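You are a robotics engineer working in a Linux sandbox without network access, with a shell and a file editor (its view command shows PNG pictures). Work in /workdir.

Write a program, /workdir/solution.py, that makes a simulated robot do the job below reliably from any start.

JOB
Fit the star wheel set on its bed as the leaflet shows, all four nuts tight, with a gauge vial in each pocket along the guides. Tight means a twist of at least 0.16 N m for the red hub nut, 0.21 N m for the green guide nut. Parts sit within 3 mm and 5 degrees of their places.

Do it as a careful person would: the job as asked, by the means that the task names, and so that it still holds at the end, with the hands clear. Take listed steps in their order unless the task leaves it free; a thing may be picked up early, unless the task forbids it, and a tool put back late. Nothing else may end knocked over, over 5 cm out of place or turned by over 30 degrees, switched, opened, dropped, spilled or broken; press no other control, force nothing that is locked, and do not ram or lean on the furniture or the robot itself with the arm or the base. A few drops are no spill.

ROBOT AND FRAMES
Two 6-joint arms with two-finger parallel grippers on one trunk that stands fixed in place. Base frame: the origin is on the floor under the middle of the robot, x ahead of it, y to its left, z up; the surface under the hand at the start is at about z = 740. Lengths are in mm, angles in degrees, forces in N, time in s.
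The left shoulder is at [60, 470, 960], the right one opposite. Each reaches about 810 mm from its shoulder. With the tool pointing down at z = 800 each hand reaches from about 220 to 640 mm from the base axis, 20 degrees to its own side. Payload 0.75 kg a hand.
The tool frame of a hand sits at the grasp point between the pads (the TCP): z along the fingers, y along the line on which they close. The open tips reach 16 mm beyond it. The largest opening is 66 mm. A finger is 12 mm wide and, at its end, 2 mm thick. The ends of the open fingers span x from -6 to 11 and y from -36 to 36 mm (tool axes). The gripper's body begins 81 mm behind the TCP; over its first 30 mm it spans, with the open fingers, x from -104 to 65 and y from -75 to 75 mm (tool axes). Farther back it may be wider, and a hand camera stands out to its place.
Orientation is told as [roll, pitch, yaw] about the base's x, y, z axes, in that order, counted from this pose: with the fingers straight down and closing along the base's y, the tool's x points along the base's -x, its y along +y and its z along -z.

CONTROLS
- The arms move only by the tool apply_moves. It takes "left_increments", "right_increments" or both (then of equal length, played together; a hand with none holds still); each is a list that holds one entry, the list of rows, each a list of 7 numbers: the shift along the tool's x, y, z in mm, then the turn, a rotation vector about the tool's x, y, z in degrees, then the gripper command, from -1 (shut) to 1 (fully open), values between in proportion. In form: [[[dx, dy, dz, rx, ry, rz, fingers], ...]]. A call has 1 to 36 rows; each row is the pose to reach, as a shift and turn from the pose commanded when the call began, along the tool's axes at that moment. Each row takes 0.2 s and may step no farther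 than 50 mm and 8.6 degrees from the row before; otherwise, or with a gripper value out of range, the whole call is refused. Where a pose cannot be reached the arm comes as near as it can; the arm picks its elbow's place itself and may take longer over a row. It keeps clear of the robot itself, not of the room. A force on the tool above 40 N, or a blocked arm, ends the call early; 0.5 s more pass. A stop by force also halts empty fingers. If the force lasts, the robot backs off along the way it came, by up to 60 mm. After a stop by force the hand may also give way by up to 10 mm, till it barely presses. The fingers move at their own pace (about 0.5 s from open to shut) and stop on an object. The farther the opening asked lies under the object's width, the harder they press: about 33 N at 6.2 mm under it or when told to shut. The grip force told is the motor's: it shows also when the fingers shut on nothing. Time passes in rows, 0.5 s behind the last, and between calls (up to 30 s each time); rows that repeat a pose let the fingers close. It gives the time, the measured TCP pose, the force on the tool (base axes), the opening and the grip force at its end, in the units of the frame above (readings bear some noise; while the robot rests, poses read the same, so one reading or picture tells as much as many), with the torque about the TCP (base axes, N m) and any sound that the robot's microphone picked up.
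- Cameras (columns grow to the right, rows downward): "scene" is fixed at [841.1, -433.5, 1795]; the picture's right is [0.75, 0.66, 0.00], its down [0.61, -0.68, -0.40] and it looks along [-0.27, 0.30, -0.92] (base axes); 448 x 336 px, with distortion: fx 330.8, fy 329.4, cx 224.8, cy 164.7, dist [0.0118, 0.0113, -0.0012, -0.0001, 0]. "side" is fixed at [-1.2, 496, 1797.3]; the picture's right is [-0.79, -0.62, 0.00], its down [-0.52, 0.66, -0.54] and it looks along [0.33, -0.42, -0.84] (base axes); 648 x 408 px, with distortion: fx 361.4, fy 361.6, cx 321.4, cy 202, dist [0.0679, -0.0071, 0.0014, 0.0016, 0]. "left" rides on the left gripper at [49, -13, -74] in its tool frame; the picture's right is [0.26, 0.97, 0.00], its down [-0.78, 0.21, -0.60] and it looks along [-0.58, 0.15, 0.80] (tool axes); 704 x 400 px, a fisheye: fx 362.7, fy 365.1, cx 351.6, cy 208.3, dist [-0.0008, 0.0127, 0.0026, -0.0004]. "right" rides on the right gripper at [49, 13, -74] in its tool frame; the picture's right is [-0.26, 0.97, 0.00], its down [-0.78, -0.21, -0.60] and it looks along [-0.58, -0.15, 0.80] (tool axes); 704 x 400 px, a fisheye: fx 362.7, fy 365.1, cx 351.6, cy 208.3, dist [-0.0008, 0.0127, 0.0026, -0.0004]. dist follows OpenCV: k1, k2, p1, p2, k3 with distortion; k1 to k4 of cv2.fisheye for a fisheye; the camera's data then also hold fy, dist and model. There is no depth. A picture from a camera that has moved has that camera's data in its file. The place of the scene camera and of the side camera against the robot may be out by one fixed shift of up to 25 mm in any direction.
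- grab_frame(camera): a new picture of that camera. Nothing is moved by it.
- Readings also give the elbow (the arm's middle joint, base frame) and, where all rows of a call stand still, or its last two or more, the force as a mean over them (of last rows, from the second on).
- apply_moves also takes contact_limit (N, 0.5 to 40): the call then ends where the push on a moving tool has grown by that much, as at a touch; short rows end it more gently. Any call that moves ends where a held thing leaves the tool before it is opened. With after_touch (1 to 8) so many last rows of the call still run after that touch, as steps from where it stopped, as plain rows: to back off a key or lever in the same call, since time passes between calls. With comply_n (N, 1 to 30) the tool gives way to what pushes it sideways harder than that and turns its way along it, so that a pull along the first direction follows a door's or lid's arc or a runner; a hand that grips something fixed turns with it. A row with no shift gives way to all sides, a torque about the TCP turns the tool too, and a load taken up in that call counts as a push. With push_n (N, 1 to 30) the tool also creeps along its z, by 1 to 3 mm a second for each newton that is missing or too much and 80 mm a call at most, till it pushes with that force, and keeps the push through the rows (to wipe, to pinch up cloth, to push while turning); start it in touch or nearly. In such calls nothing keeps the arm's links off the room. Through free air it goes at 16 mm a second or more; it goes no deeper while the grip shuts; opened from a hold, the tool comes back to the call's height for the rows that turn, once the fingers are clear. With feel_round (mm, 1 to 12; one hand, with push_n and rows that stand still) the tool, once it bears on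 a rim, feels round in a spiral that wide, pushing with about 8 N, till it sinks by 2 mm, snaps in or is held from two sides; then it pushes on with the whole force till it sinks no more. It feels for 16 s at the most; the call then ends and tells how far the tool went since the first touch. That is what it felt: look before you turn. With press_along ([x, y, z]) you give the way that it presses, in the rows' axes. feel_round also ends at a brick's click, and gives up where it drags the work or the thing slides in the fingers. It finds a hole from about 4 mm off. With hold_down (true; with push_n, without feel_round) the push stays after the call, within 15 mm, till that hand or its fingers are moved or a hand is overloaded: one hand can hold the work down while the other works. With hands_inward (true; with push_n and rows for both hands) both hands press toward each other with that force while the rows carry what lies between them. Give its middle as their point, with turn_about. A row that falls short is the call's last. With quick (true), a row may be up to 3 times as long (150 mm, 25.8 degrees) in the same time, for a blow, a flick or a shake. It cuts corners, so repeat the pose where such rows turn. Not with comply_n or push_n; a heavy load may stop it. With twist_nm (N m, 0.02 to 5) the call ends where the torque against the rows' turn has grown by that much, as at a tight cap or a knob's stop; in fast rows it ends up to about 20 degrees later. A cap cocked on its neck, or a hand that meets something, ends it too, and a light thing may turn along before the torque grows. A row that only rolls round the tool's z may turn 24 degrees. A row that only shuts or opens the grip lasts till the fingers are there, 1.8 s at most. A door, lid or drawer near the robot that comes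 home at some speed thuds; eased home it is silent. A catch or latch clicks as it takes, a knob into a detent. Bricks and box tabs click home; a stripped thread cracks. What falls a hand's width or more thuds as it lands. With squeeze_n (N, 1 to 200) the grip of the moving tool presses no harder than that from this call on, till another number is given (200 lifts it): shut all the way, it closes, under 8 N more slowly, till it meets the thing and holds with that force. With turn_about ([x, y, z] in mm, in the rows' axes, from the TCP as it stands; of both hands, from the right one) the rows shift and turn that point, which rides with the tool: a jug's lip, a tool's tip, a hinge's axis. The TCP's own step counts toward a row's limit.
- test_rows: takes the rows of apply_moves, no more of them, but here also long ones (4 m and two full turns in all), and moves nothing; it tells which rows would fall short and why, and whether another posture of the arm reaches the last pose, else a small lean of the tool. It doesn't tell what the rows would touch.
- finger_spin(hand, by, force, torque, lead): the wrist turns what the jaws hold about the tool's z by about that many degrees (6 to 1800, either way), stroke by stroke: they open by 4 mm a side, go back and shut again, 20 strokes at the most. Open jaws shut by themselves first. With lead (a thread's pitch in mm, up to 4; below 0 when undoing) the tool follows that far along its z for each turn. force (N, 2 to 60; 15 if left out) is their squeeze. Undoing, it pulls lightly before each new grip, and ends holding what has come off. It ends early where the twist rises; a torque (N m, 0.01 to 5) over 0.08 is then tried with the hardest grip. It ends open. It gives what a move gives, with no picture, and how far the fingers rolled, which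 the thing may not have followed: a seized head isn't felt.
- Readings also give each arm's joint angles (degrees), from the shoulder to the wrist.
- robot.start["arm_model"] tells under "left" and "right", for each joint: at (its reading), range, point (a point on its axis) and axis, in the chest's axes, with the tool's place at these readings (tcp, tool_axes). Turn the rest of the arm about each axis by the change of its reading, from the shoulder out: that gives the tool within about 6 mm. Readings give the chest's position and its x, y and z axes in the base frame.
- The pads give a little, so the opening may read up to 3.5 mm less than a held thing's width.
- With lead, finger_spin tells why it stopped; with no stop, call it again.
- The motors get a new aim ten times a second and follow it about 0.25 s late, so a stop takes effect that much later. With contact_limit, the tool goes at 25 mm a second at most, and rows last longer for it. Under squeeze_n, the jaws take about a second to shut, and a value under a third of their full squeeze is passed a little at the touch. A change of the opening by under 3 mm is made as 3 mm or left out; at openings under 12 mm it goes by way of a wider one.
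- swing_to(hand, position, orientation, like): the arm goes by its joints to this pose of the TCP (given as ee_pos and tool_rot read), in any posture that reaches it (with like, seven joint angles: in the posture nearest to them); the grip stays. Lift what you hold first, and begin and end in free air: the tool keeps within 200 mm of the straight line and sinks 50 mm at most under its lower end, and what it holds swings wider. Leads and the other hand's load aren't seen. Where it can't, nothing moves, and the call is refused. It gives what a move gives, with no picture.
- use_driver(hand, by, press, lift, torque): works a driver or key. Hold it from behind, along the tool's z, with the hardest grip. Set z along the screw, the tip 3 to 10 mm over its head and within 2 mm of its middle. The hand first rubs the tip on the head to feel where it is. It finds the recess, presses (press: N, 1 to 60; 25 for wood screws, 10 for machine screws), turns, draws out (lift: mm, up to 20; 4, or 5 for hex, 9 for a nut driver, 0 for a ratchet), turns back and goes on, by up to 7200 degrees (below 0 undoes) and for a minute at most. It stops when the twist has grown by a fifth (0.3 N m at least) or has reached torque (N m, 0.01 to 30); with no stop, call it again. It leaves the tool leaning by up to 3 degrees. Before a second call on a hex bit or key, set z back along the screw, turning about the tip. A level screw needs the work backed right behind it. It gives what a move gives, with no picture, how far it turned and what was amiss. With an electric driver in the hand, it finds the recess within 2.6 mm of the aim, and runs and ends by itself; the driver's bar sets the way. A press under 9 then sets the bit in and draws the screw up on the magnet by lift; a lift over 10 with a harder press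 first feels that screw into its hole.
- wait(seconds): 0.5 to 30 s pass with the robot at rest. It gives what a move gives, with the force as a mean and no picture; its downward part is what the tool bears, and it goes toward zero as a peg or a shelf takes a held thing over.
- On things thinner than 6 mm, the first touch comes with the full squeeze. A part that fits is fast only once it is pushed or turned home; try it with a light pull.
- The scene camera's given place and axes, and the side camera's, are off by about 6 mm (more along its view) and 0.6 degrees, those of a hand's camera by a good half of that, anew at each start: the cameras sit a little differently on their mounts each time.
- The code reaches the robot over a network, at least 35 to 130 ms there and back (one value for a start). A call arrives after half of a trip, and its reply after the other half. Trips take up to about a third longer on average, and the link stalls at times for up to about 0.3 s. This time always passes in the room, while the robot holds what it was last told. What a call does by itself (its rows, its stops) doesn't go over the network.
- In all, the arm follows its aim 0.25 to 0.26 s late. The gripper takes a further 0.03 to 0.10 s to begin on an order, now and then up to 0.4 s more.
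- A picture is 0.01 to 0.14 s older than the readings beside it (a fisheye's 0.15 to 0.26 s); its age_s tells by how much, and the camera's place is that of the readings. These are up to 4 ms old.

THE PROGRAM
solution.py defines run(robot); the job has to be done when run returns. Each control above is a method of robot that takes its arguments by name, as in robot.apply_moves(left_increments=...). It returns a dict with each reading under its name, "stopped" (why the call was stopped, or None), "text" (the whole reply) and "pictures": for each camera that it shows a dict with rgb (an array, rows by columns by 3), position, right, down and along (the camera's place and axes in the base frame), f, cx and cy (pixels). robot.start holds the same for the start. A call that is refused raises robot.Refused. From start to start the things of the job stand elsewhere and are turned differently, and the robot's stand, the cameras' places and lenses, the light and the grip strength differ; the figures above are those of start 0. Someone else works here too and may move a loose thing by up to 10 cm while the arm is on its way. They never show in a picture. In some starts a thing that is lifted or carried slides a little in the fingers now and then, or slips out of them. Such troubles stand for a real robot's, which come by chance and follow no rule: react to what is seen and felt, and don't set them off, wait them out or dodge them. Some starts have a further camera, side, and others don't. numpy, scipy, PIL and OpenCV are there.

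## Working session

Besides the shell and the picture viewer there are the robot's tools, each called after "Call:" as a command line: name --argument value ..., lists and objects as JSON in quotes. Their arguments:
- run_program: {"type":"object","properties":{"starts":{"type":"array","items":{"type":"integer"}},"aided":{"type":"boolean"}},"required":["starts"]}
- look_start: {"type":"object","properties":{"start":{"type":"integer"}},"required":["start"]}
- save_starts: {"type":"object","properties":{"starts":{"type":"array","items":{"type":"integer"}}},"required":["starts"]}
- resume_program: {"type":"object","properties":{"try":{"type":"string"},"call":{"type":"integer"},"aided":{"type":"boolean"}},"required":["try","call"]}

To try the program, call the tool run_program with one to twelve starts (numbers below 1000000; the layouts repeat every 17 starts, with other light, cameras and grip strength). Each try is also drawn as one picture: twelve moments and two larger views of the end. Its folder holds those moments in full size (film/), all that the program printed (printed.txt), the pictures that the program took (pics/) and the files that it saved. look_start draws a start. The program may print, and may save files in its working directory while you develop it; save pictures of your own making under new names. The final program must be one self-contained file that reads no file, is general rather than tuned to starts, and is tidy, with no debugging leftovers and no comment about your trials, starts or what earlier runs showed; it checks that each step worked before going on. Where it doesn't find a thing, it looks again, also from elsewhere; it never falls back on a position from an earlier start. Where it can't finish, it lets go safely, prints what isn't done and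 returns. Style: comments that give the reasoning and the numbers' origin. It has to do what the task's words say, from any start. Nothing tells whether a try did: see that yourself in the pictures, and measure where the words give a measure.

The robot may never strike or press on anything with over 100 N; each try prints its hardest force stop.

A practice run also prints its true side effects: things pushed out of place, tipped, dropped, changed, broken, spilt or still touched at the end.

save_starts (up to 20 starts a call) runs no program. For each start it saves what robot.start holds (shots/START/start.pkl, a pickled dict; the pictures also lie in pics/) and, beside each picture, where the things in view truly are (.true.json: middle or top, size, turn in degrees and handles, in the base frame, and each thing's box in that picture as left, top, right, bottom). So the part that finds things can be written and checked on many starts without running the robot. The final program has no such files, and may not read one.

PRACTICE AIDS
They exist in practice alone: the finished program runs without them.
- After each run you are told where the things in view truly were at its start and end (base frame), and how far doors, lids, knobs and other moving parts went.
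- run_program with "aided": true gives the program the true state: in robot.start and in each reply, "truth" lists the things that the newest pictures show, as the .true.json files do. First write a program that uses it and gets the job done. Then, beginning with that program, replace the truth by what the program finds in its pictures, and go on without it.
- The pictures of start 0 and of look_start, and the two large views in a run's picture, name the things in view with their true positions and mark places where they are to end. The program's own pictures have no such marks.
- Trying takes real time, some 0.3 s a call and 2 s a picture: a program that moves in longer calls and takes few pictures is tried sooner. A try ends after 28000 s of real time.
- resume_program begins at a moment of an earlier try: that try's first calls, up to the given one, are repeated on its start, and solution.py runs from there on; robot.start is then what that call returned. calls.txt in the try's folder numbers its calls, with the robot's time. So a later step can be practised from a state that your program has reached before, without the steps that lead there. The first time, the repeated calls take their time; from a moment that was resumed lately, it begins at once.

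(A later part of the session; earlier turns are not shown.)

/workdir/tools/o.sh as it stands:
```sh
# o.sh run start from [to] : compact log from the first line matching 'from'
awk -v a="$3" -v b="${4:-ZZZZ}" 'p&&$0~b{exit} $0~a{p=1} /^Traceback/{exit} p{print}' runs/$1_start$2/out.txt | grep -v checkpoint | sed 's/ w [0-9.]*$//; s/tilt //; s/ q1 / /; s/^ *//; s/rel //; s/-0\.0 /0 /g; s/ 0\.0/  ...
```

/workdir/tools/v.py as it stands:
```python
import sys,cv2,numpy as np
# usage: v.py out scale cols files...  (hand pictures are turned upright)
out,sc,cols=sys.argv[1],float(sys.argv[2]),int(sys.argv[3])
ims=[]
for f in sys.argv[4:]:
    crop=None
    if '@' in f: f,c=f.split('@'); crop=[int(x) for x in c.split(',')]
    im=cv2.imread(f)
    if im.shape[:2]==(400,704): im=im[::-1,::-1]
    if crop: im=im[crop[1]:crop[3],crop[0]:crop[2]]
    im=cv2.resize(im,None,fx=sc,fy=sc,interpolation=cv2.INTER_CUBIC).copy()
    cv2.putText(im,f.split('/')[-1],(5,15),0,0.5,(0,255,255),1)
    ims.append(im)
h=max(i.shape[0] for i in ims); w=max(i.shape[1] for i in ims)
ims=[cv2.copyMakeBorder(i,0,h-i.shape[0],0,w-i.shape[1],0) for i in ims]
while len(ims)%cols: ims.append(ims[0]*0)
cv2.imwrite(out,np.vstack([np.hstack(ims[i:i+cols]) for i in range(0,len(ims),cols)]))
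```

```bash
cd /workdir; python tools/v.py /tmp/a.png 0.95 2 runs/041_start64/s0562.jpg runs/041_start64/s0636.jpg runs/041_start60/s0661.jpg runs/041_start60/s0667.jpg 2>&1 || ls runs/041_start60/s06*; sh tools/o.sh 041 60 "^TAKE n643" "^n668" | grep "^look" | cut -c1-330
```

```text
[ WARN:0@0.017] global loadsave.cpp:275 findDecoder imread_('runs/041_start60/s0661.jpg'): can't open/read file: check file path/integrity
Traceback (most recent call last):
  File "/workdir/tools/v.py", line 9, in <module>
    if im.shape[:2]==(400,704): im=im[::-1,::-1]
       ^^^^^^^^
AttributeError: 'NoneType' object has no attribute 'shape'
runs/041_start60/s0601.jpg
runs/041_start60/s0605.jpg
runs/041_start60/s0614.jpg
runs/041_start60/s0619.jpg
runs/041_start60/s0622.jpg
runs/041_start60/s0630.jpg
runs/041_start60/s0634.jpg
runs/041_start60/s0643.jpg
runs/041_start60/s0648.jpg
runs/041_start60/s0651.jpg
runs/041_start60/s0662.jpg
runs/041_start60/s0667.jpg
runs/041_start60/s0670.jpg
runs/041_start60/s0680.jpg
runs/041_start60/s0683.jpg
runs/041_start60/s0697.jpg
look 648 guide 0.59 n683 x2 [-1.0 0.1 0.4 0.2 -0.1 0.3]
look 651 guide 0.58 n601 x1 [-0.5 0.3 0.5 0.1 0 0.1]
look 662 guide* 0.53 n456 x2 [-2.5 0.4 0 -0.2 0.4 -0.6] | guide* 0.53 n454 x1 [-2.6 0.4 0 -0.2 0.4 -0.7] | guide* 0.53 n455 x2 [-1.5 0.1 -0.3 -1.9 -6.5 1.1] | guide* 0.53 n476 x3 [-3.6 0.6 0.5 1.7 7.1 2.1] | guide* 0.50 n434 x10 [-0.6 -0.2 -0.5 -3.1 -14.4 -5.4] | guide* 0.52 n456 x6 [-4.7 0.9 1.1 3.6 14.8 1.2] | guide* 0.18 n619
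look 667 bed 0.57 n329 x2 [-0.9 0.7 -0.4 0 0.1 0.1] | spacer 0.76 n94 x0 | wheel 0.65 n219 x2 | spacer 0.77 n38 x1 [1.2 3.0 1.9 0 0 0] | guide 0.69 n381 x1 | guide* 0.54 n479 x0 [-0.4 0.1 -0.1 0.1 0.2 -0.1]
look 670 bed 0.52 n355 x1 [-0.1 0.2 0.3 0 0 0] | spacer 0.77 n50 x1 | wheel 0.79 n400 x6 | spacer 05 n37 x0 | spacer 0.79 n44 x1 [1.1 2.9 1.6 -0.1 0 0] | guide 0.74 n385 x1 | guide* 0.53 n477 x0 [-0.1 0 0 0 0 0]
look 680 bed 0.51 n342 x2 [-0.2 0.6 0.5 0 0 0] | spacer 0.80 n96 x1 | wheel 0.70 n299 x2 | spacer 0.77 n54 x0 [0.8 2.2 1.5 -0.1 0 0] | guide 0.74 n402 x1 | guide* 0.53 n464 x19 [-1.5 0.3 1.8 -0.5 1.6 -0.3]
look 683 bed 0.50 n351 x1 [-0.4 0.2 0.2 0 0 -0.1] | spacer 0.66 n53 x1 [1.8 0.3 -1.1 0 0 0] | wheel 0.80 n424 x6 | spacer 06 n42 x2 [0.9 0 -1.3 0 0 0] | spacer 0.77 n37 x0 [0.6 1.8 1.0 0 0 0] | guide 0.74 n390 x1 | guide* 0.53 n467 x1 [0 0 0.1 -0.1 0.2 0]
look 697 bed 0.51 n334 x2 [-0.6 0.7 0.4 0.1 -0.1 0] | spacer 0.76 n97 x2 | wheel 0.64 n290 x2 | spacer 0.72 n36 x0 [0.5 1.1 0.8 0 0 0] | guide 0.70 n403 x1 | guide* 0.54 n460 x25 [-1.3 0.3 2.3 -0.4 2.4 -0.2] | guide* 0.55 n461 x2 [-1.3 0.3 2.4 -0.5 2.5 0.4] | guide* 0.55 n461 x3 [-0.5 0.1 1.7 -2.4 -4.2 0.3] | guide* 0.54 n455 x5
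look 700 bed 0.47 n352 x1 [-0.2 0 0.3 0.1 0 0] | spacer 0.69 n82 x1 [1.6 0.2 -0.3 0 0 0] | wheel 0.78 n434 x5 [0.5 -0.8 -1.1 0 0 0.1] | spacer 04 n39 x0 | spacer 0.77 n27 x0 [-0.4 -1.3 -0.7 0 0 0] | guide 0.72 n436 x1 | guide* 0.56 n459 x0 [0.1 0 0 0 0.1 0.1]
look 717 bed 0.50 n322 x2 [-0.4 1.0 0.2 0 0.1 0] | spacer 0.78 n99 x0 | wheel 0.62 n258 x2 | spacer 0.83 n32 x0 | guide 0.66 n402 x1 | guide* 0.56 n452 x9 [-0.3 0 1.5 -0.2 1.5 -0.2]
look 720 bed 0.48 n363 x1 [0.1 0 0.3 0.1 -0.1 0.1] | spacer 0.70 n83 x1 [1.8 0.5 -0.2 0 -0.1 0] | wheel 0.72 n432 x5 [0.7 -1.0 -1.1 0 0 0.1] | spacer 03 n38 x0 | spacer 0.78 n23 x0 [-0.5 -1.6 -0.8 0 0 0] | guide 0.69 n447 x1 | guide* 0.56 n450 x0 [0 0 0 0 0.1 0]
look 737 bed 0.48 n345 x2 [-0.6 0.5 0.4 0 -0.1 0.1] | spacer 0.74 n98 x0 | wheel 0.60 n251 x2 | spacer 0.73 n36 x1 [-0.5 -1.4 -0.6 0 0.1 0] | guide 0.64 n404 x1 | guide* 0.58 n453 x2 [-0.5 0.2 0.8 0.2 1.4 0]
look 744 guide* 0.58 n454 x0 [-0.1 0.1 -0.1 0.1 0.3 0.1]
look 753 bed 0.66 n255 x0 [-0.4 -0.3 -0.5 0 0.1 0] | guide 0.62 n595 x2 [0.1 0.4 -0.7 0 -0.1 3.6]
look 758 guide 0.64 n663 x3 [-0.6 0 0.7 0.2 -0.1 0]
look 761 guide 0.61 n560 x2 [-0.6 0.3 0 0.2 0.1 -0.3]
look 769 guide* 0.55 n438 x1 [1.5 -0.5 -0.3 -0.2 0.4 1.0] | guide* 0.57 n468 x2 [1.6 -0.5 -0.3 -0.2 0.5 3.4] | guide* 0.57 n467 x3 [2.6 -0.7 -0.1 -2.1 -6.3 3.3] | guide* 0.57 n433 x2 [0.4 -0.2 -0.4 1.5 7.2 -0.8] | guide* 0.56 n422 x6 [3.4 -0.9 0.4 -3.5 -14.2 -2.3] | guide* 0.57 n468 x7 [-0.5 0.1 -0.4 3.9 14.9 3.4] | guide* 0.22 
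look 772 bed 0.57 n407 x1 [-0.7 0.1 -0.2 0 0.1 0] | spacer 0.76 n92 x0 | wheel 0.69 n339 x2 [0.4 -0.8 -1.1 0 0 0] | spacer 0.80 n95 x0 [0.3 1.3 1.0 -0.1 0 0] | guide 0.71 n399 x1 | guide* 0.58 n470 x0 [-0.2 0 0 0.1 0.1 -0.1]
look 775 bed 0.57 n404 x3 [-0.3 0.6 0.7 0 0 0.1] | wheel 0.77 n541 x4 | spacer 02 n68 x0 | spacer 0.80 n89 x0 | guide 0.77 n410 x2 | guide* 0.59 n471 x0 [0 0 0 0 0 0.1]
look 785 bed 0.59 n376 x1 [-0.2 0.2 0.5 0 0 -0.1] | spacer 0.78 n81 x0 [1.7 0.1 -1.2 0 -0.1 0] | wheel 0.71 n386 x3 | spacer 0.80 n96 x0 | guide 0.72 n409 x1 | guide* 0.55 n455 x25 [0.1 -0.3 2.1 -0.5 1.8 0] | guide* 0.57 n450 x2 [0.1 -0.3 2.2 -0.6 2.1 0] | guide* 0.57 n448 x2 [0.9 -0.5 2.5 -2.7 -4.6 -0.1] | guide* 0.57 n449 x4 [
look 788 bed 0.55 n389 x1 [-0.5 0.4 0.1 0 0.1 -0.1] | wheel 0.76 n535 x6 [0.7 -0.9 -1.0 0 0 0.1] | spacer 04 n80 x1 | spacer 0.79 n75 x0 [-0.3 -1.2 -0.6 -0.1 0 0] | guide 0.75 n398 x3 | guide* 0.58 n449 x0 [0.1 0 0 0 0 0]
look 802 bed 0.53 n377 x1 [-0.6 0.6 0.1 0 0 0] | spacer 0.77 n93 x0 [1.1 0.1 -0.8 0 -0.1 0] | wheel 0.64 n366 x2 | spacer 0.78 n89 x0 | guide 0.73 n422 x1 | guide* 0.58 n442 x5 [-0.4 0 0.9 0 1.5 -0.1]
look 805 bed 0.54 n368 x1 [-0.6 0.3 0.5 0 0 0] | wheel 0.76 n536 x6 | spacer 04 n91 x1 | spacer 0.80 n72 x0 | guide 0.75 n394 x2 | guide* 0.59 n441 x0 [0 0 0 0 0.1 0]
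look 822 bed 0.57 n356 x2 [-0.9 0.7 0.2 0.1 0 0] | spacer 0.81 n86 x0 [1.6 0.2 -1.1 0 -0.1 0] | wheel 0.66 n390 x2 | spacer 0.79 n75 x1 | guide 0.70 n432 x1 | guide* 0.57 n432 x8 [-0.3 0 1.5 -0.2 1.2 0.1]
look 825 bed 0.52 n378 x1 [-0.1 0.2 0.4 0 0 0] | wheel 0.75 n531 x4 | spacer 04 n94 x0 | spacer 0.80 n65 x1 [-0.4 -1.7 -0.8 -0.1 0 0] | guide 0.72 n404 x2 | guide* 0.56 n431 x0 [0 0 0 0 0.1 0.1]
look 842 bed 0.56 n349 x1 [-0.4 0.4 0.5 0 0 -0.1] | spacer 0.79 n87 x0 [1.4 0.2 -1.0 0 -0.1 0] | wheel 0.63 n393 x2 | spacer 0.81 n74 x1 [-0.2 -1.1 -0.6 -0.1 0 0] | guide 0.70 n432 x1 | guide* 0.57 n431 x2 [0 0 0.3 0.3 0.4 0]
look 849 guide* 0.54 n432 x1 [0.2 0 -0.1 0.1 0.1 -0.4]
look 858 bed 0.68 n253 x0 [-0.1 -0.6 -0.5 0 0.1 0] | guide 0.64 n594 x1 [0.4 0.4 -0.6 0 -0.1 2.9]
look 863 guide 0.64 n661 x2 [-0.1 -0.4 0.3 0.2 0 0.3]
look 866 guide 0.64 n563 x2 [-0.7 -0.1 0 0.1 0.1 -0.4]
look 873 guide* 0.55 n438 x2 [-0.4 -0.3 0.8 -0.4 -0.1 1.2] | guide* 0.55 n437 x1 [-0.5 -0.4 0.8 -0.4 -0.1 1.2] | guide* 0.55 n437 x2 [0.4 -0.6 0.7 -2.1 -6.9 1.1] | guide* 0.53 n421 x4 [-1.7 -0.1 1.1 1.1 6.7 -3.8] | guide* 0.54 n419 x9 [1.1 -0.8 0.8 -3.5 -14.8 -3.9] | guide* 0.55 n438 x6 [-2.4 0.1 1.2 3.3 14.4 1.2] | guide* 0.26 
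look 876 bed 0.57 n423 x1 [-0.2 0.4 0 -0.1 0.1 0] | spacer 0.79 n95 x0 | wheel 0.73 n325 x2 [0.5 -0.7 -1.1 0 0 0] | spacer 0.81 n84 x1 [0.5 1.8 1.3 -0.1 0 0] | guide 0.70 n420 x1 | guide* 0.57 n440 x0 [0 0 -0.1 0 0.2 0]
look 879 bed 0.58 n374 x1 [-0.3 0.3 0.3 0.1 0 0] | wheel 0.78 n530 x4 | spacer 04 n83 x1 [0.6 0.4 -1.6 0 0 0] | spacer 0.82 n63 x0 [-0.4 -1.4 -0.8 0 0 0] | guide 0.75 n422 x2 | guide* 0.57 n442 x1 [0 0 0 0 0.1 0.1]
look 889 bed 0.55 n374 x1 [-0.4 0.2 0.4 0 0 -0.1] | spacer 0.81 n69 x0 | wheel 0.74 n376 x3 | spacer 0.78 n77 x0 | guide 0.72 n413 x1 | guide* 0.40 n436 x12 [-0.9 0.2 2.1 -0.6 0.3 -0.1] | guide* 0.57 n426 x4 [-1.1 0.1 3.0 -1.1 2.5 -0.1] | guide* 0.57 n430 x5 [-0.5 -0.1 2.7 -3.0 -4.3 0.8] | guide* 0.57 n426 x6 [-1.8 0.3 3.2 0.7 9
look 892 bed 0.56 n361 x1 [-0.5 0.5 0.1 0.1 0 0] | wheel 0.78 n523 x4 | spacer 03 n72 x0 | spacer 0.82 n36 x0 | guide 0.75 n405 x1 | guide* 0.58 n431 x0 [0 0 0.1 0 0.1 0]
look 906 bed 0.55 n341 x1 [-0.4 0.3 0.3 0.1 0 0] | spacer 0.79 n90 x0 [1.4 0.2 -1.0 0 -0.1 0] | wheel 0.68 n382 x2 | spacer 0.79 n51 x1 [-0.5 -1.7 -1.0 0 0 0] | guide 0.70 n437 x1 | guide* 0.38 n418 x14 [0.2 -0.3 2.5 -0.5 0.4 0.3] | guide* 0.57 n404 x5 [-0.1 -0.3 3.6 -1.2 3.1 -0.9] | guide* 0.56 n413 x5 [0.6 -0.5 3.3 -3.1 -3.7 0
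look 909 bed 0.50 n362 x1 [-0.2 0.4 0.2 0.1 -0.1 0.1] | wheel 0.78 n534 x4 | spacer 03 n100 x1 [-0.8 -0.1 1.1 0 0 0] | spacer 0.89 n17 x0 | guide 0.70 n417 x1 | guide* 0.57 n404 x0 [0.1 0 -0.1 0 0.1 0.1]
look 926 bed 0.51 n360 x2 [-0.6 0.5 0.5 0 0 -0.1] | spacer 0.76 n99 x1 [1.0 0.3 -0.9 0 0 0.1] | wheel 0.68 n360 x3 | spacer 0.80 n35 x0 | guide 0.68 n469 x1 | guide* 0.55 n396 x19 [-0.4 -0.1 1.8 -0.5 1.7 -0.3]
look 929 bed 0.48 n342 x0 [-0.2 0.2 0.1 0 -0.1 0] | spacer 0.68 n24 x1 [2.9 0.4 -2.2 0 0 0] | wheel 0.77 n515 x3 | spacer 03 n101 x1 | guide 0.68 n423 x1 | guide* 0.56 n399 x1 [0.1 -0.1 0 0 0.2 0]
look 946 bed 0.52 n356 x2 [-0.5 0.6 0.5 0 -0.1 0] | spacer 0.77 n81 x1 | wheel 0.69 n375 x2 | guide 0.66 n470 x1 | guide* 0.55 n395 x1 [0.1 0 0.3 0.2 1.2 0.2]
look 953 guide* 0.57 n397 x0 [0.1 0 -0.1 0.1 0.2 0.1]
```

View /tmp/a.png

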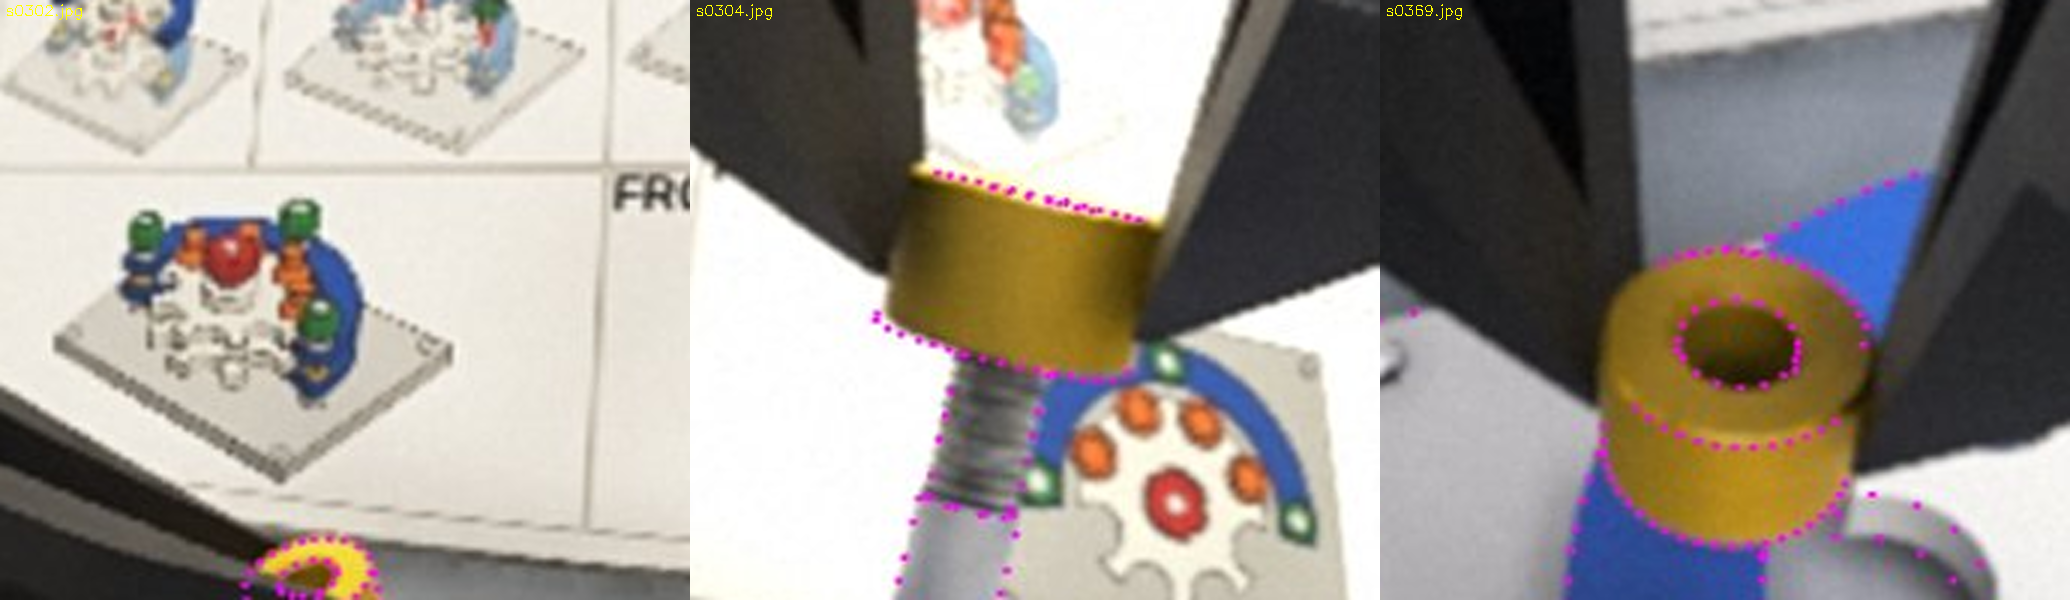

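```bash
cd /workdir; python tools/v.py /tmp/a.png 0.95 2 runs/041_start64/s0562.jpg runs/041_start64/s0636.jpg runs/041_start60/s0651.jpg runs/041_start60/s0670.jpg; for s in 53 55 56 59 60 63 64; do grep -o "guide\* 0\.[0-9]*" runs/041_start$s/out.txt | awk -v s=$s '{a=a" "$2} NR==3||NR==30{print s,substr(a,length(a)-14)}' | tr '\n' ' '; done
```

```text
53  0.73 0.74 0.75 53  0.73 0.39 0.24 55  0.71 0.73 0.73 56  0.66 0.66 0.67 59  0.71 0.71 0.71 60  0.71 0.72 0.73 60  0.32 0.16 0.28 63  0.66 0.62 0.64 64  0.71 0.72 0.72 64  0.22 0.42 0.24 
```

View /tmp/a.png

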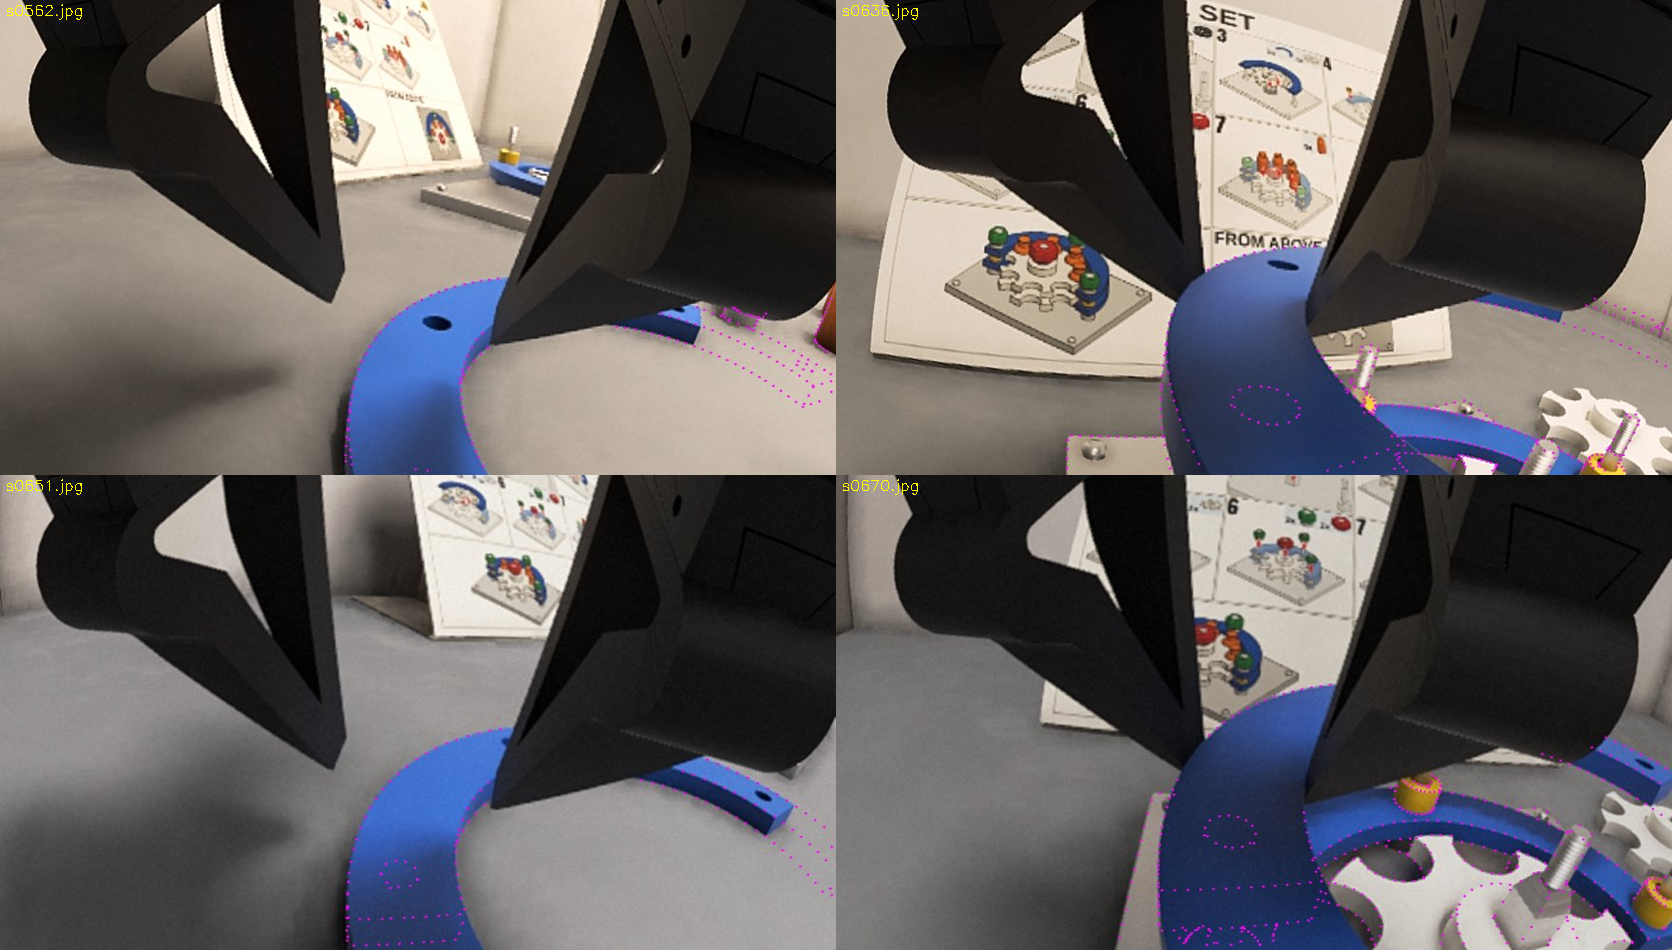

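```bash
cd /workdir; sh tools/o.sh 041 56 "^THREAD n15[5-9].*67.5" "^TAKE" | sed 's/look \([0-9]*\).* \(vial\* [^|]*|[^|]*|[^|]*\)|.*/look \1 \2 .../; s/look \([0-9]*\).*\(vial\* \)/look \1 \2/' | cut -c1-170 | head -32; grep -h "^THREAD.*vial" runs/041_start5[3569]/out.txt | cut -c1-110 | awk 'NR%2' | head -20
```

```text
THREAD n1557 t2682 the vial at 67.5 degrees entry 44.0 l (584,87) L25 a-2 h0 t0 c0.0 q[53, 54, -1, 46]
n1559 [7.6 1.9 137.7] [-3.8 -0.2] lag -0.99 44.9 f [-6.4 5.8 -1.7]
n1560 [0.5 0.1 89.0] [0.1 0.1] lag -0.88 48.8 f [2.0 -0.2 0.3]
look 1562 vial* 0.65 n321 x0 [-0.7 -0.1 0.8 0 0.1 0]
> [0.1 -0.2 88.4] [0.3 0.1] top 88.4 TRUE [0 -1.0 88.0] 1
n1563 [-3.2 -0.1 50.0] [0.3 0.1] lag -0.55 49.4 f [1.6 -1.0 1.5]
look 1565 vial* 0.40 n305 x19 [22.3 -0.4 3.6 -1.3 -17.7 0]  ...
> [-3.2 -0.4 49.6] [0.2 -0.1] top 49.6 TRUE [-2.8 -0.7 49.0] 1
n1566 [-2.6 -0.9 38.2] [0.2 0] lag -0.61 50.3 f [-5.5 3.0 0.3]
look 1568 vial* 0.56 n311 x0 [-0.2 0 0.5 0 -0.1 0]
> [-2.3 -0.5 37.9] [-0.1 0] top 37.9 TRUE [-2.2 -1.5 37.0] 1
n1569 [-0.5 -0.1 20.2] [0 0.1] lag -0.70 52.1 f [-1.1 0.5 2.6]
look 1571 vial* 0.52 n280 x0 [-0.6 0 0.4 0 0.2 0]
> [-0.7 -0.1 19.8] [0.2 0] top 19.8 TRUE [0 -1.0 19.0] 1
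n1572 [-2.0 0.2 1.8] [0.3 -0.1] lag -0.53 53.3 f [-0.8 -0.4 1.3]
look 1574 vial* 0.33 n218 x5 [13.4 -0.4 2.6 -0.3 -11.9 0]  ...
TROUBLE 1574 the vial at 67.5 degrees has shifted in the fingers
look 1581 vial* 0.68 n319 x0 [0.2 -0.1 0.1 -0.1 -0.1 0]
look 1590 bed 0.90 n309 x0 [0.6 -0.3 -0.2 0 -0.1 0] | vial 0.80 n169 x0 [0.1 -0.5 0.2 0 0 0]
THREAD n1194 t2099 the vial at 22.5 degrees entry 44.0 l (664,60) L48 a-16 h0 t0 c0.3 q[65, 41, -33, 29]
THREAD n1291 t2231 the vial at -22.5 degrees entry 44.0 r (666,17) L62 a10 h4 t0 c3.1 q[71, 36, 40, 14]
THREAD n1356 t2339 the vial at -22.5 degrees entry 44.0 l (666,18) L57 a2 h17 t0 c2.8 q[65, 41, 5, 15]
THREAD n1448 t2457 the vial at 67.5 degrees entry 44.0 l (634,94) L52 a-20 h0 t0 c0.6 q[54, 66, -66, 21]
THREAD n1536 t2578 the vial at -67.5 degrees entry 44.0 r (635,-14) L53 a13 h0 t0 c0.3 q[60, 53, 41, 18]
THREAD n1357 t2357 the vial at 22.5 degrees entry 44.0 l (671,51) L48 a-16 h0 t0 c0.9 q[67, 36, -24, 33]
THREAD n1479 t2535 the vial at -22.5 degrees entry 44.0 l (671,6) L59 a7 h17 t0 c3.2 q[68, 39, 34, 17]
THREAD n1545 t2647 the vial at -22.5 degrees entry 44.0 l (671,7) L59 a4 h17 t0 c4.8 q[67, 40, 23, 15]
THREAD n1617 t2767 the vial at -22.5 degrees entry 44.0 r (671,7) L66 a11 h13 t0 c4.1 q[70, 40, 68, 15]
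THREAD n1866 t3045 the vial at 67.5 degrees entry 44.0 l (639,82) L31 a-5 h0 t0 c0.5 q[63, 37, -2, 50]
THREAD n1972 t3193 the vial at 67.5 degrees entry 44.0 l (639,82) L53 a-23 h0 t0 c0.9 q[56, 62, -60, 27]
THREAD n1409 t2492 the vial at 22.5 degrees entry 44.0 l (616,56) L31 a-8 h0 t0 c0.2 q[62, 38, -5, 47]
THREAD n1557 t2682 the vial at 67.5 degrees entry 44.0 l (584,87) L25 a-2 h0 t0 c0.0 q[53, 54, -1, 46]
THREAD n1688 t2850 the vial at 67.5 degrees entry 44.0 l (584,87) L31 a4 h0 t0 c0.0 q[50, 63, 3, 34]
THREAD n1805 t3000 the vial at -67.5 degrees entry 44.0 r (585,-20) L33 a-1 h0 t0 c0.0 q[59, 45, 1, 43]
THREAD n1900 t3146 the vial at -67.5 degrees entry 44.0 r (585,-20) L43 a-7 h0 t0 c0.1 q[54, 60, -13, 25]
THREAD n1488 t2617 the vial at -22.5 degrees entry 44.0 l (665,6) L59 a11 h17 t0 c2.7 q[66, 42, 42, 17]
THREAD n1563 t2733 the vial at -22.5 degrees entry 44.0 l (665,6) L59 a10 h17 t0 c2.9 q[66, 41, 41, 17]
THREAD n1634 t2846 the vial at -22.5 degrees entry 44.0 l (665,6) L53 a14 h17 t0 c3.5 q[68, 33, 28, 28]
THREAD n1800 t3061 the vial at 67.5 degrees entry 44.0 l (633,82) L31 a1 h0 t0 c0.0 q[61, 41, -1, 46]
```

```bash
cd /workdir && wc -l src/* && cat src/00_head* src/60_arm*
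```

```text
    15 src/00_head.py
   101 src/10_geometry.py
   109 src/20_shapes.py
   193 src/30_vision.py
    82 src/40_parts.py
    66 src/45_kinematics.py
    88 src/50_belief.py
   242 src/60_arm.py
   124 src/70_world.py
    78 src/75_room.py
   186 src/80_plans.py
    18 src/85_seats.py
   162 src/90_handling.py
   159 src/91_survey.py
   119 src/92_threading.py
   198 src/94_tightening.py
   163 src/98_job.py
  2103 total
"""Fits the star wheel set on its bed."""
import math
from collections import namedtuple
from contextlib import contextmanager
from functools import cached_property
from itertools import product

import cv2
import numpy as np
from scipy.linalg import eigh
from scipy.ndimage import maximum_filter1d
from scipy.optimize import lsq_linear
from scipy.spatial.transform import Rotation




# ---------------------------------------------------------------------------------------------
# Moving an arm.  Goals are joint readings, so that each joint's friction can be allowed for.
# ---------------------------------------------------------------------------------------------

OPEN = 66.0


class Trouble(Exception):
    """A step has not come off."""


@contextmanager
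def reported():
    """A trouble ends the block and is printed."""
    try:
        yield
    except Trouble as trouble:
        print(trouble)


def lags(read):
    """Command less reading at which each joint comes to rest after turning down, and after turning up.

    Measured on the arms: a part for bare friction, and one for each 100 mm of the weight's lever.
    """
    points, axes, tool = links(read)
    levers = (np.cross((points[3] + tool[:3, 3]) / 2 - points, -Z) * axes).sum(1) / 100
    return (np.array([[-0.16, -0.23, -0.5, -0.15, -0.25, -0.2], [0.16, 0.43, 0.17, 0.15, 0.3, 0.2]])
            - levers * np.array([[0, 0.48, 0.11, 1.1, 0.4, 0], [0, 0.13, 0, 1.1, 0.3, 0]]))


def spaced(corners, most):
    """The readings from the first corner on through the others, in steps of at most these angles."""
    path = []
    for first, last in zip(corners, corners[1:]):
        path += list(np.linspace(first, last, 2 + int(np.abs((last - first) / most).max()))[1:])
    return path


class Arm:
    SHORT = np.array([0.06, 0.25, 0.28, 0.1, 0.17, 0.15])  # this far short of its lag, no joint stirs
    SLACK = np.array([0.01, 0.06, 0.04, 0.1, 0.05, 0.1])  # smaller turns aren't tried
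    # What the offsets don't explain; it changes over about 20 degrees of joint travel.
    WANDER = np.array([0.6, 0.6, 0.6, 0.2, 0.2, 0.2])

    def __init__(self, robot, belief, side):
        self.robot, self.side = robot, side
        self.sign = 1 if side == "left" else -1
        self.signs = np.array([-1, 1, 1, -1, 1, -1]) if side == "left" else np.ones(6)
        self.shoulder = pose((60, 470 * self.sign, 960))
        self.base = Frame(belief, None, self.shoulder, (4, 4, 2, 0.4, 0.4, 0.2))
        self.joints = Joints(belief, self.base, (1.1, 0.5, 0.6, 3.2, 2, 3.5))
        self.tool = Frame(belief, self.joints, pose(), self.WANDER)
        self.take(robot.start)
        mount = inverse(self.shoulder @ links(self.read)[2]) @ View(robot.start["pictures"][side]).told
        self.camera = Frame(belief, self.tool, mount, (3.5, 3.5, 5, 0.35, 0.35, 0.35))
        self.command, self.grip = self.read, OPEN
        self.in_step = False  # whether self.command is what the robot counts rows from
        self.held = None

    @property
    def read(self):
        return self.joints.read

    def take(self, reply):
        """Notes a reply's readings."""
        reading = {key[len(self.side) + 1:]: value for key, value in reply.items() if key.startswith(self.side + "_")}
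        self.opening, self.force, self.torque = reading["width"], np.array(reading["wrist_force"]), np.array(reading["torque"])
        # The angles are told to a tenth of a degree, a millimetre at the hand; the pose is finer.
        angles = np.delete(reading["joint angles"], 2) * self.signs
        tool = links(angles)[2]
        told = inverse(self.shoulder) @ pose(reading["ee_pos"], Rotation.from_euler("xyz", reading["tool_rot"], degrees=True).as_matrix() @ TOOL_DOWN)
        angles = angles + np.linalg.lstsq(np.vstack([rates(angles, tool[:3, 3]), np.eye(6)]), np.r_[gap(told, tool), np.zeros(6)], rcond=None)[0]
        kept = math.exp(-np.abs(angles - self.read).max() / 20)
        self.tool.local = nudge(kept * gap(self.tool.local, pose()))
        self.tool.doubt(self.WANDER * math.sqrt(1 - kept ** 2), kept)
        self.joints.read = angles

    def tool_at(self, read):
        return self.joints.pose(read) @ self.tool.local

    def azimuth_to(self, point):
        return bearing(point - self.shoulder[:3, 3])

    def reading_for(self, tools, roll=0.0):
        """The joint readings at which the tool truly has these poses."""
        return angles_for(inverse(self.base.pose()) @ tools @ inverse(self.tool.local), roll) - self.joints.offsets

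    def solve(self, goal, seed, point=(0, 0, 0), sideways=0.2, upward=1.0, lean=1.0, swivel=1.0, shoulder=20.0):
        """The readings near seed that bring the tool nearest to a pose.

        The numbers tell which misses count alike: a point of the tool lying sideways or upward of
        its goal, the tool's lean, its other turns, and the shoulder's turn from the seed.
        """
        weights = np.kron(np.eye(2), about(2, -azimuth_of(goal))) / np.array([[sideways, sideways, upward, swivel, lean, swivel]]).T
        stay = 1 / np.array([20, shoulder, 20, 20, 20, 20])
        base = self.base.pose()
        goal, read = goal @ pose(point), seed.copy()
        for _ in range(12):
            now = self.tool_at(read) @ pose(point)
            slopes = np.kron(np.eye(2), base[:3, :3]) @ rates(read + self.joints.offsets, moved(inverse(base), now[:3, 3]))
            limits = np.clip(LOWEST - read, -10, -1e-6), np.clip(FARTHEST - read, 0, 10)
            step = lsq_linear(np.vstack([weights @ slopes, np.diag(stay)]),
                              np.r_[weights @ gap(goal, now), (seed - read) * stay], limits, method="bvls").x
            read = read + step
            if np.abs(step).max() < 0.01:
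                break
        return read

    def path(self, *goals, step=12.0, start=None):
        """Readings along straight lines through these poses, or as near to them as the arm gets."""
        path = [self.read if start is None else start]
        for first, last in zip((self.tool_at(path[0]), *goals), goals):
            way = gap(last, first)
            count = 1 + int(max(length(way[:3]) / step, length(way[3:]) / 5))
            for k in range(count):
                path.append(self.solve(between(first, last, (k + 1) / count), path[-1]))
        # Stretched out, a short step takes long turns, and the joints would not keep pace.
        return spaced(path, (3, 2, 4, 10, 6, 10))

    def commands(self, path, fine=False):
        """The commands that take the joints along a path of readings."""
        at, command, commands = self.read, self.command, []
        for goal in path:
            down, up = lags(goal)
            moving, rising = np.abs(goal - at) > self.SLACK, goal > at
            verge = np.where(rising, up - self.SHORT, down + self.SHORT)
            lag = np.where(rising, up, down)
            if fine:  # not to overshoot; but a joint that has stuck at some lag needs that again
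                stuck = np.clip(self.command - self.read, down - 0.5, up + 0.5)
                lag = np.where(rising, np.maximum(verge, stuck), np.minimum(verge, stuck))
            # A shoulder or elbow that turns back would start late, and the hand would dip.
            late = moving & (np.sign(goal - at) * (at + verge - command) > 0.4)
            if late[1:3].any() and np.abs(goal - at)[1:3].max() > 0.5:
                commands.append(np.where(late, at + verge, command))
            command = np.where(moving, goal + lag, command)
            at = np.where(moving, goal, at)
            commands.append(command)
        return list(np.clip(commands, LOWEST + 0.05, HIGHEST - 0.05))

    def _call(self, control, **arguments):
        self.in_step = False
        try:
            reply = control(**arguments)
        except self.robot.Refused as refusal:
            raise Trouble(f"the {self.side} arm cannot go there: {refusal}") from refusal
        self.take(reply)
        self.in_step = not reply["stopped"] and "out of reach" not in reply["text"]
        if reply["stopped"]:
            raise Trouble(f"the {self.side} arm was stopped: {reply['stopped']}")

    def _swing(self, command):
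        tool = self.shoulder @ links(command)[2]
        rot = Rotation.from_matrix(tool[:3, :3] @ TOOL_DOWN).as_euler("xyz", degrees=True)
        self.command = command
        self._call(self.robot.swing_to, hand=self.side, position=tool[:3, 3].tolist(), orientation=rot.tolist(),
                   like=np.insert(command * self.signs, 2, 0).tolist())

    def swing(self, goal):
        """Goes to these readings by the joints."""
        self._swing(self.commands([goal])[-1])

    def carry(self, goal):
        """Goes to these readings by the joints, in short rows: a swing may not flip a laden wrist."""
        for _ in range(4):
            corners = [self.read, goal]
            if goal[4] * self.read[4] < 0:
                # Through the straight wrist, the robot keeps to the path only if the bend alone changes.
                middle = (self.read + goal) / 2
                corners[1:1] = [np.r_[middle[:4], side * 12 * np.sign(goal[4]), middle[5]] for side in (-1, 1)]
            self.follow(spaced(corners, (2.5, 3, 4, 12, 8.2, 12)))
            if np.abs(self.read - goal).max() < 25 and length(gap(links(goal)[2], links(self.read)[2])[:3]) < 15:
                return
            self.in_step = False
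        raise Trouble(f"the {self.side} arm keeps taking another posture")

    def at_ease(self):
        """The command at which no joint is near to stirring."""
        return np.clip(self.read + lags(self.read).mean(0), LOWEST + 0.05, HIGHEST - 0.05)

    def resume(self):
        """After a stop the robot counts rows from a pose of its own; this gives it a known one."""
        if not self.in_step:
            self._swing(self.at_ease())

    def play(self, commands, **limits):
        """Runs through joint commands, one row each unless that would be too long a step."""
        queue = list(commands)
        while queue:
            back, rows, row = inverse(links(self.command)[2]), [], np.zeros(6)
            while queue and len(rows) < 36:
                command = queue[0]
                # A row may step 50 mm and 8.6 degrees.
                for count in range(1, 100):
                    partway = self.command + (command - self.command) / count
                    step = gap(back @ links(partway)[2], pose()) - row
                    if length(step[:3]) < 40 and length(step[3:]) < 8.4 and np.abs(partway - self.command).max() < 18:
                        break
                if count == 1:
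                    queue.pop(0)
                self.command, row = partway, row + step
                rows.append([*row.tolist(), float(np.clip(2 * self.grip / OPEN - 1, -1, 1))])
            self._call(self.robot.apply_moves, **{self.side + "_increments": [rows]}, **limits)
            if queue:
                self.resume()

    def follow(self, path, fine=False):
        self.resume()
        self.play(self.commands(path, fine))

    def glide(self, *goals, step=12.0, fine=False):
        """Goes along straight lines through these poses."""
        self.follow(self.path(*goals, step=step), fine)

    def trim(self, goal, point, within=0.4, tries=5):
        """Brings a point of the tool over its goal, sparing the shoulder, which moves in jerks."""
        for _ in range(tries):
            miss = moved(goal, point) - moved(self.tool.pose(), point)
            if length(miss[:2]) < within and abs(miss[2]) < 1.5:
                return
            self.follow([self.solve(goal, self.read, point, sideways=0.1, lean=0.7, swivel=0.3, shoulder=0.15)], fine=True)

    def set_grip(self, opening, **limits):
        self.resume()
        self.grip = opening
        self.play([self.command] * 2, **limits)

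    def holds(self):
        """Whether the shut fingers still have their part between them."""
        return self.opening > self.held.kind.width / 2

    def rest(self, seconds=0.5):
        self.take(self.robot.wait(seconds=seconds))

    def look(self):
        """A picture, taken once the arm has settled, since it is older than the readings."""
        self.rest()
        view = View(self.robot.grab_frame(camera=self.side)["pictures"][self.side])
        view.blind = finger_mask(view, inverse(self.camera.local), self.opening)
        return view
```

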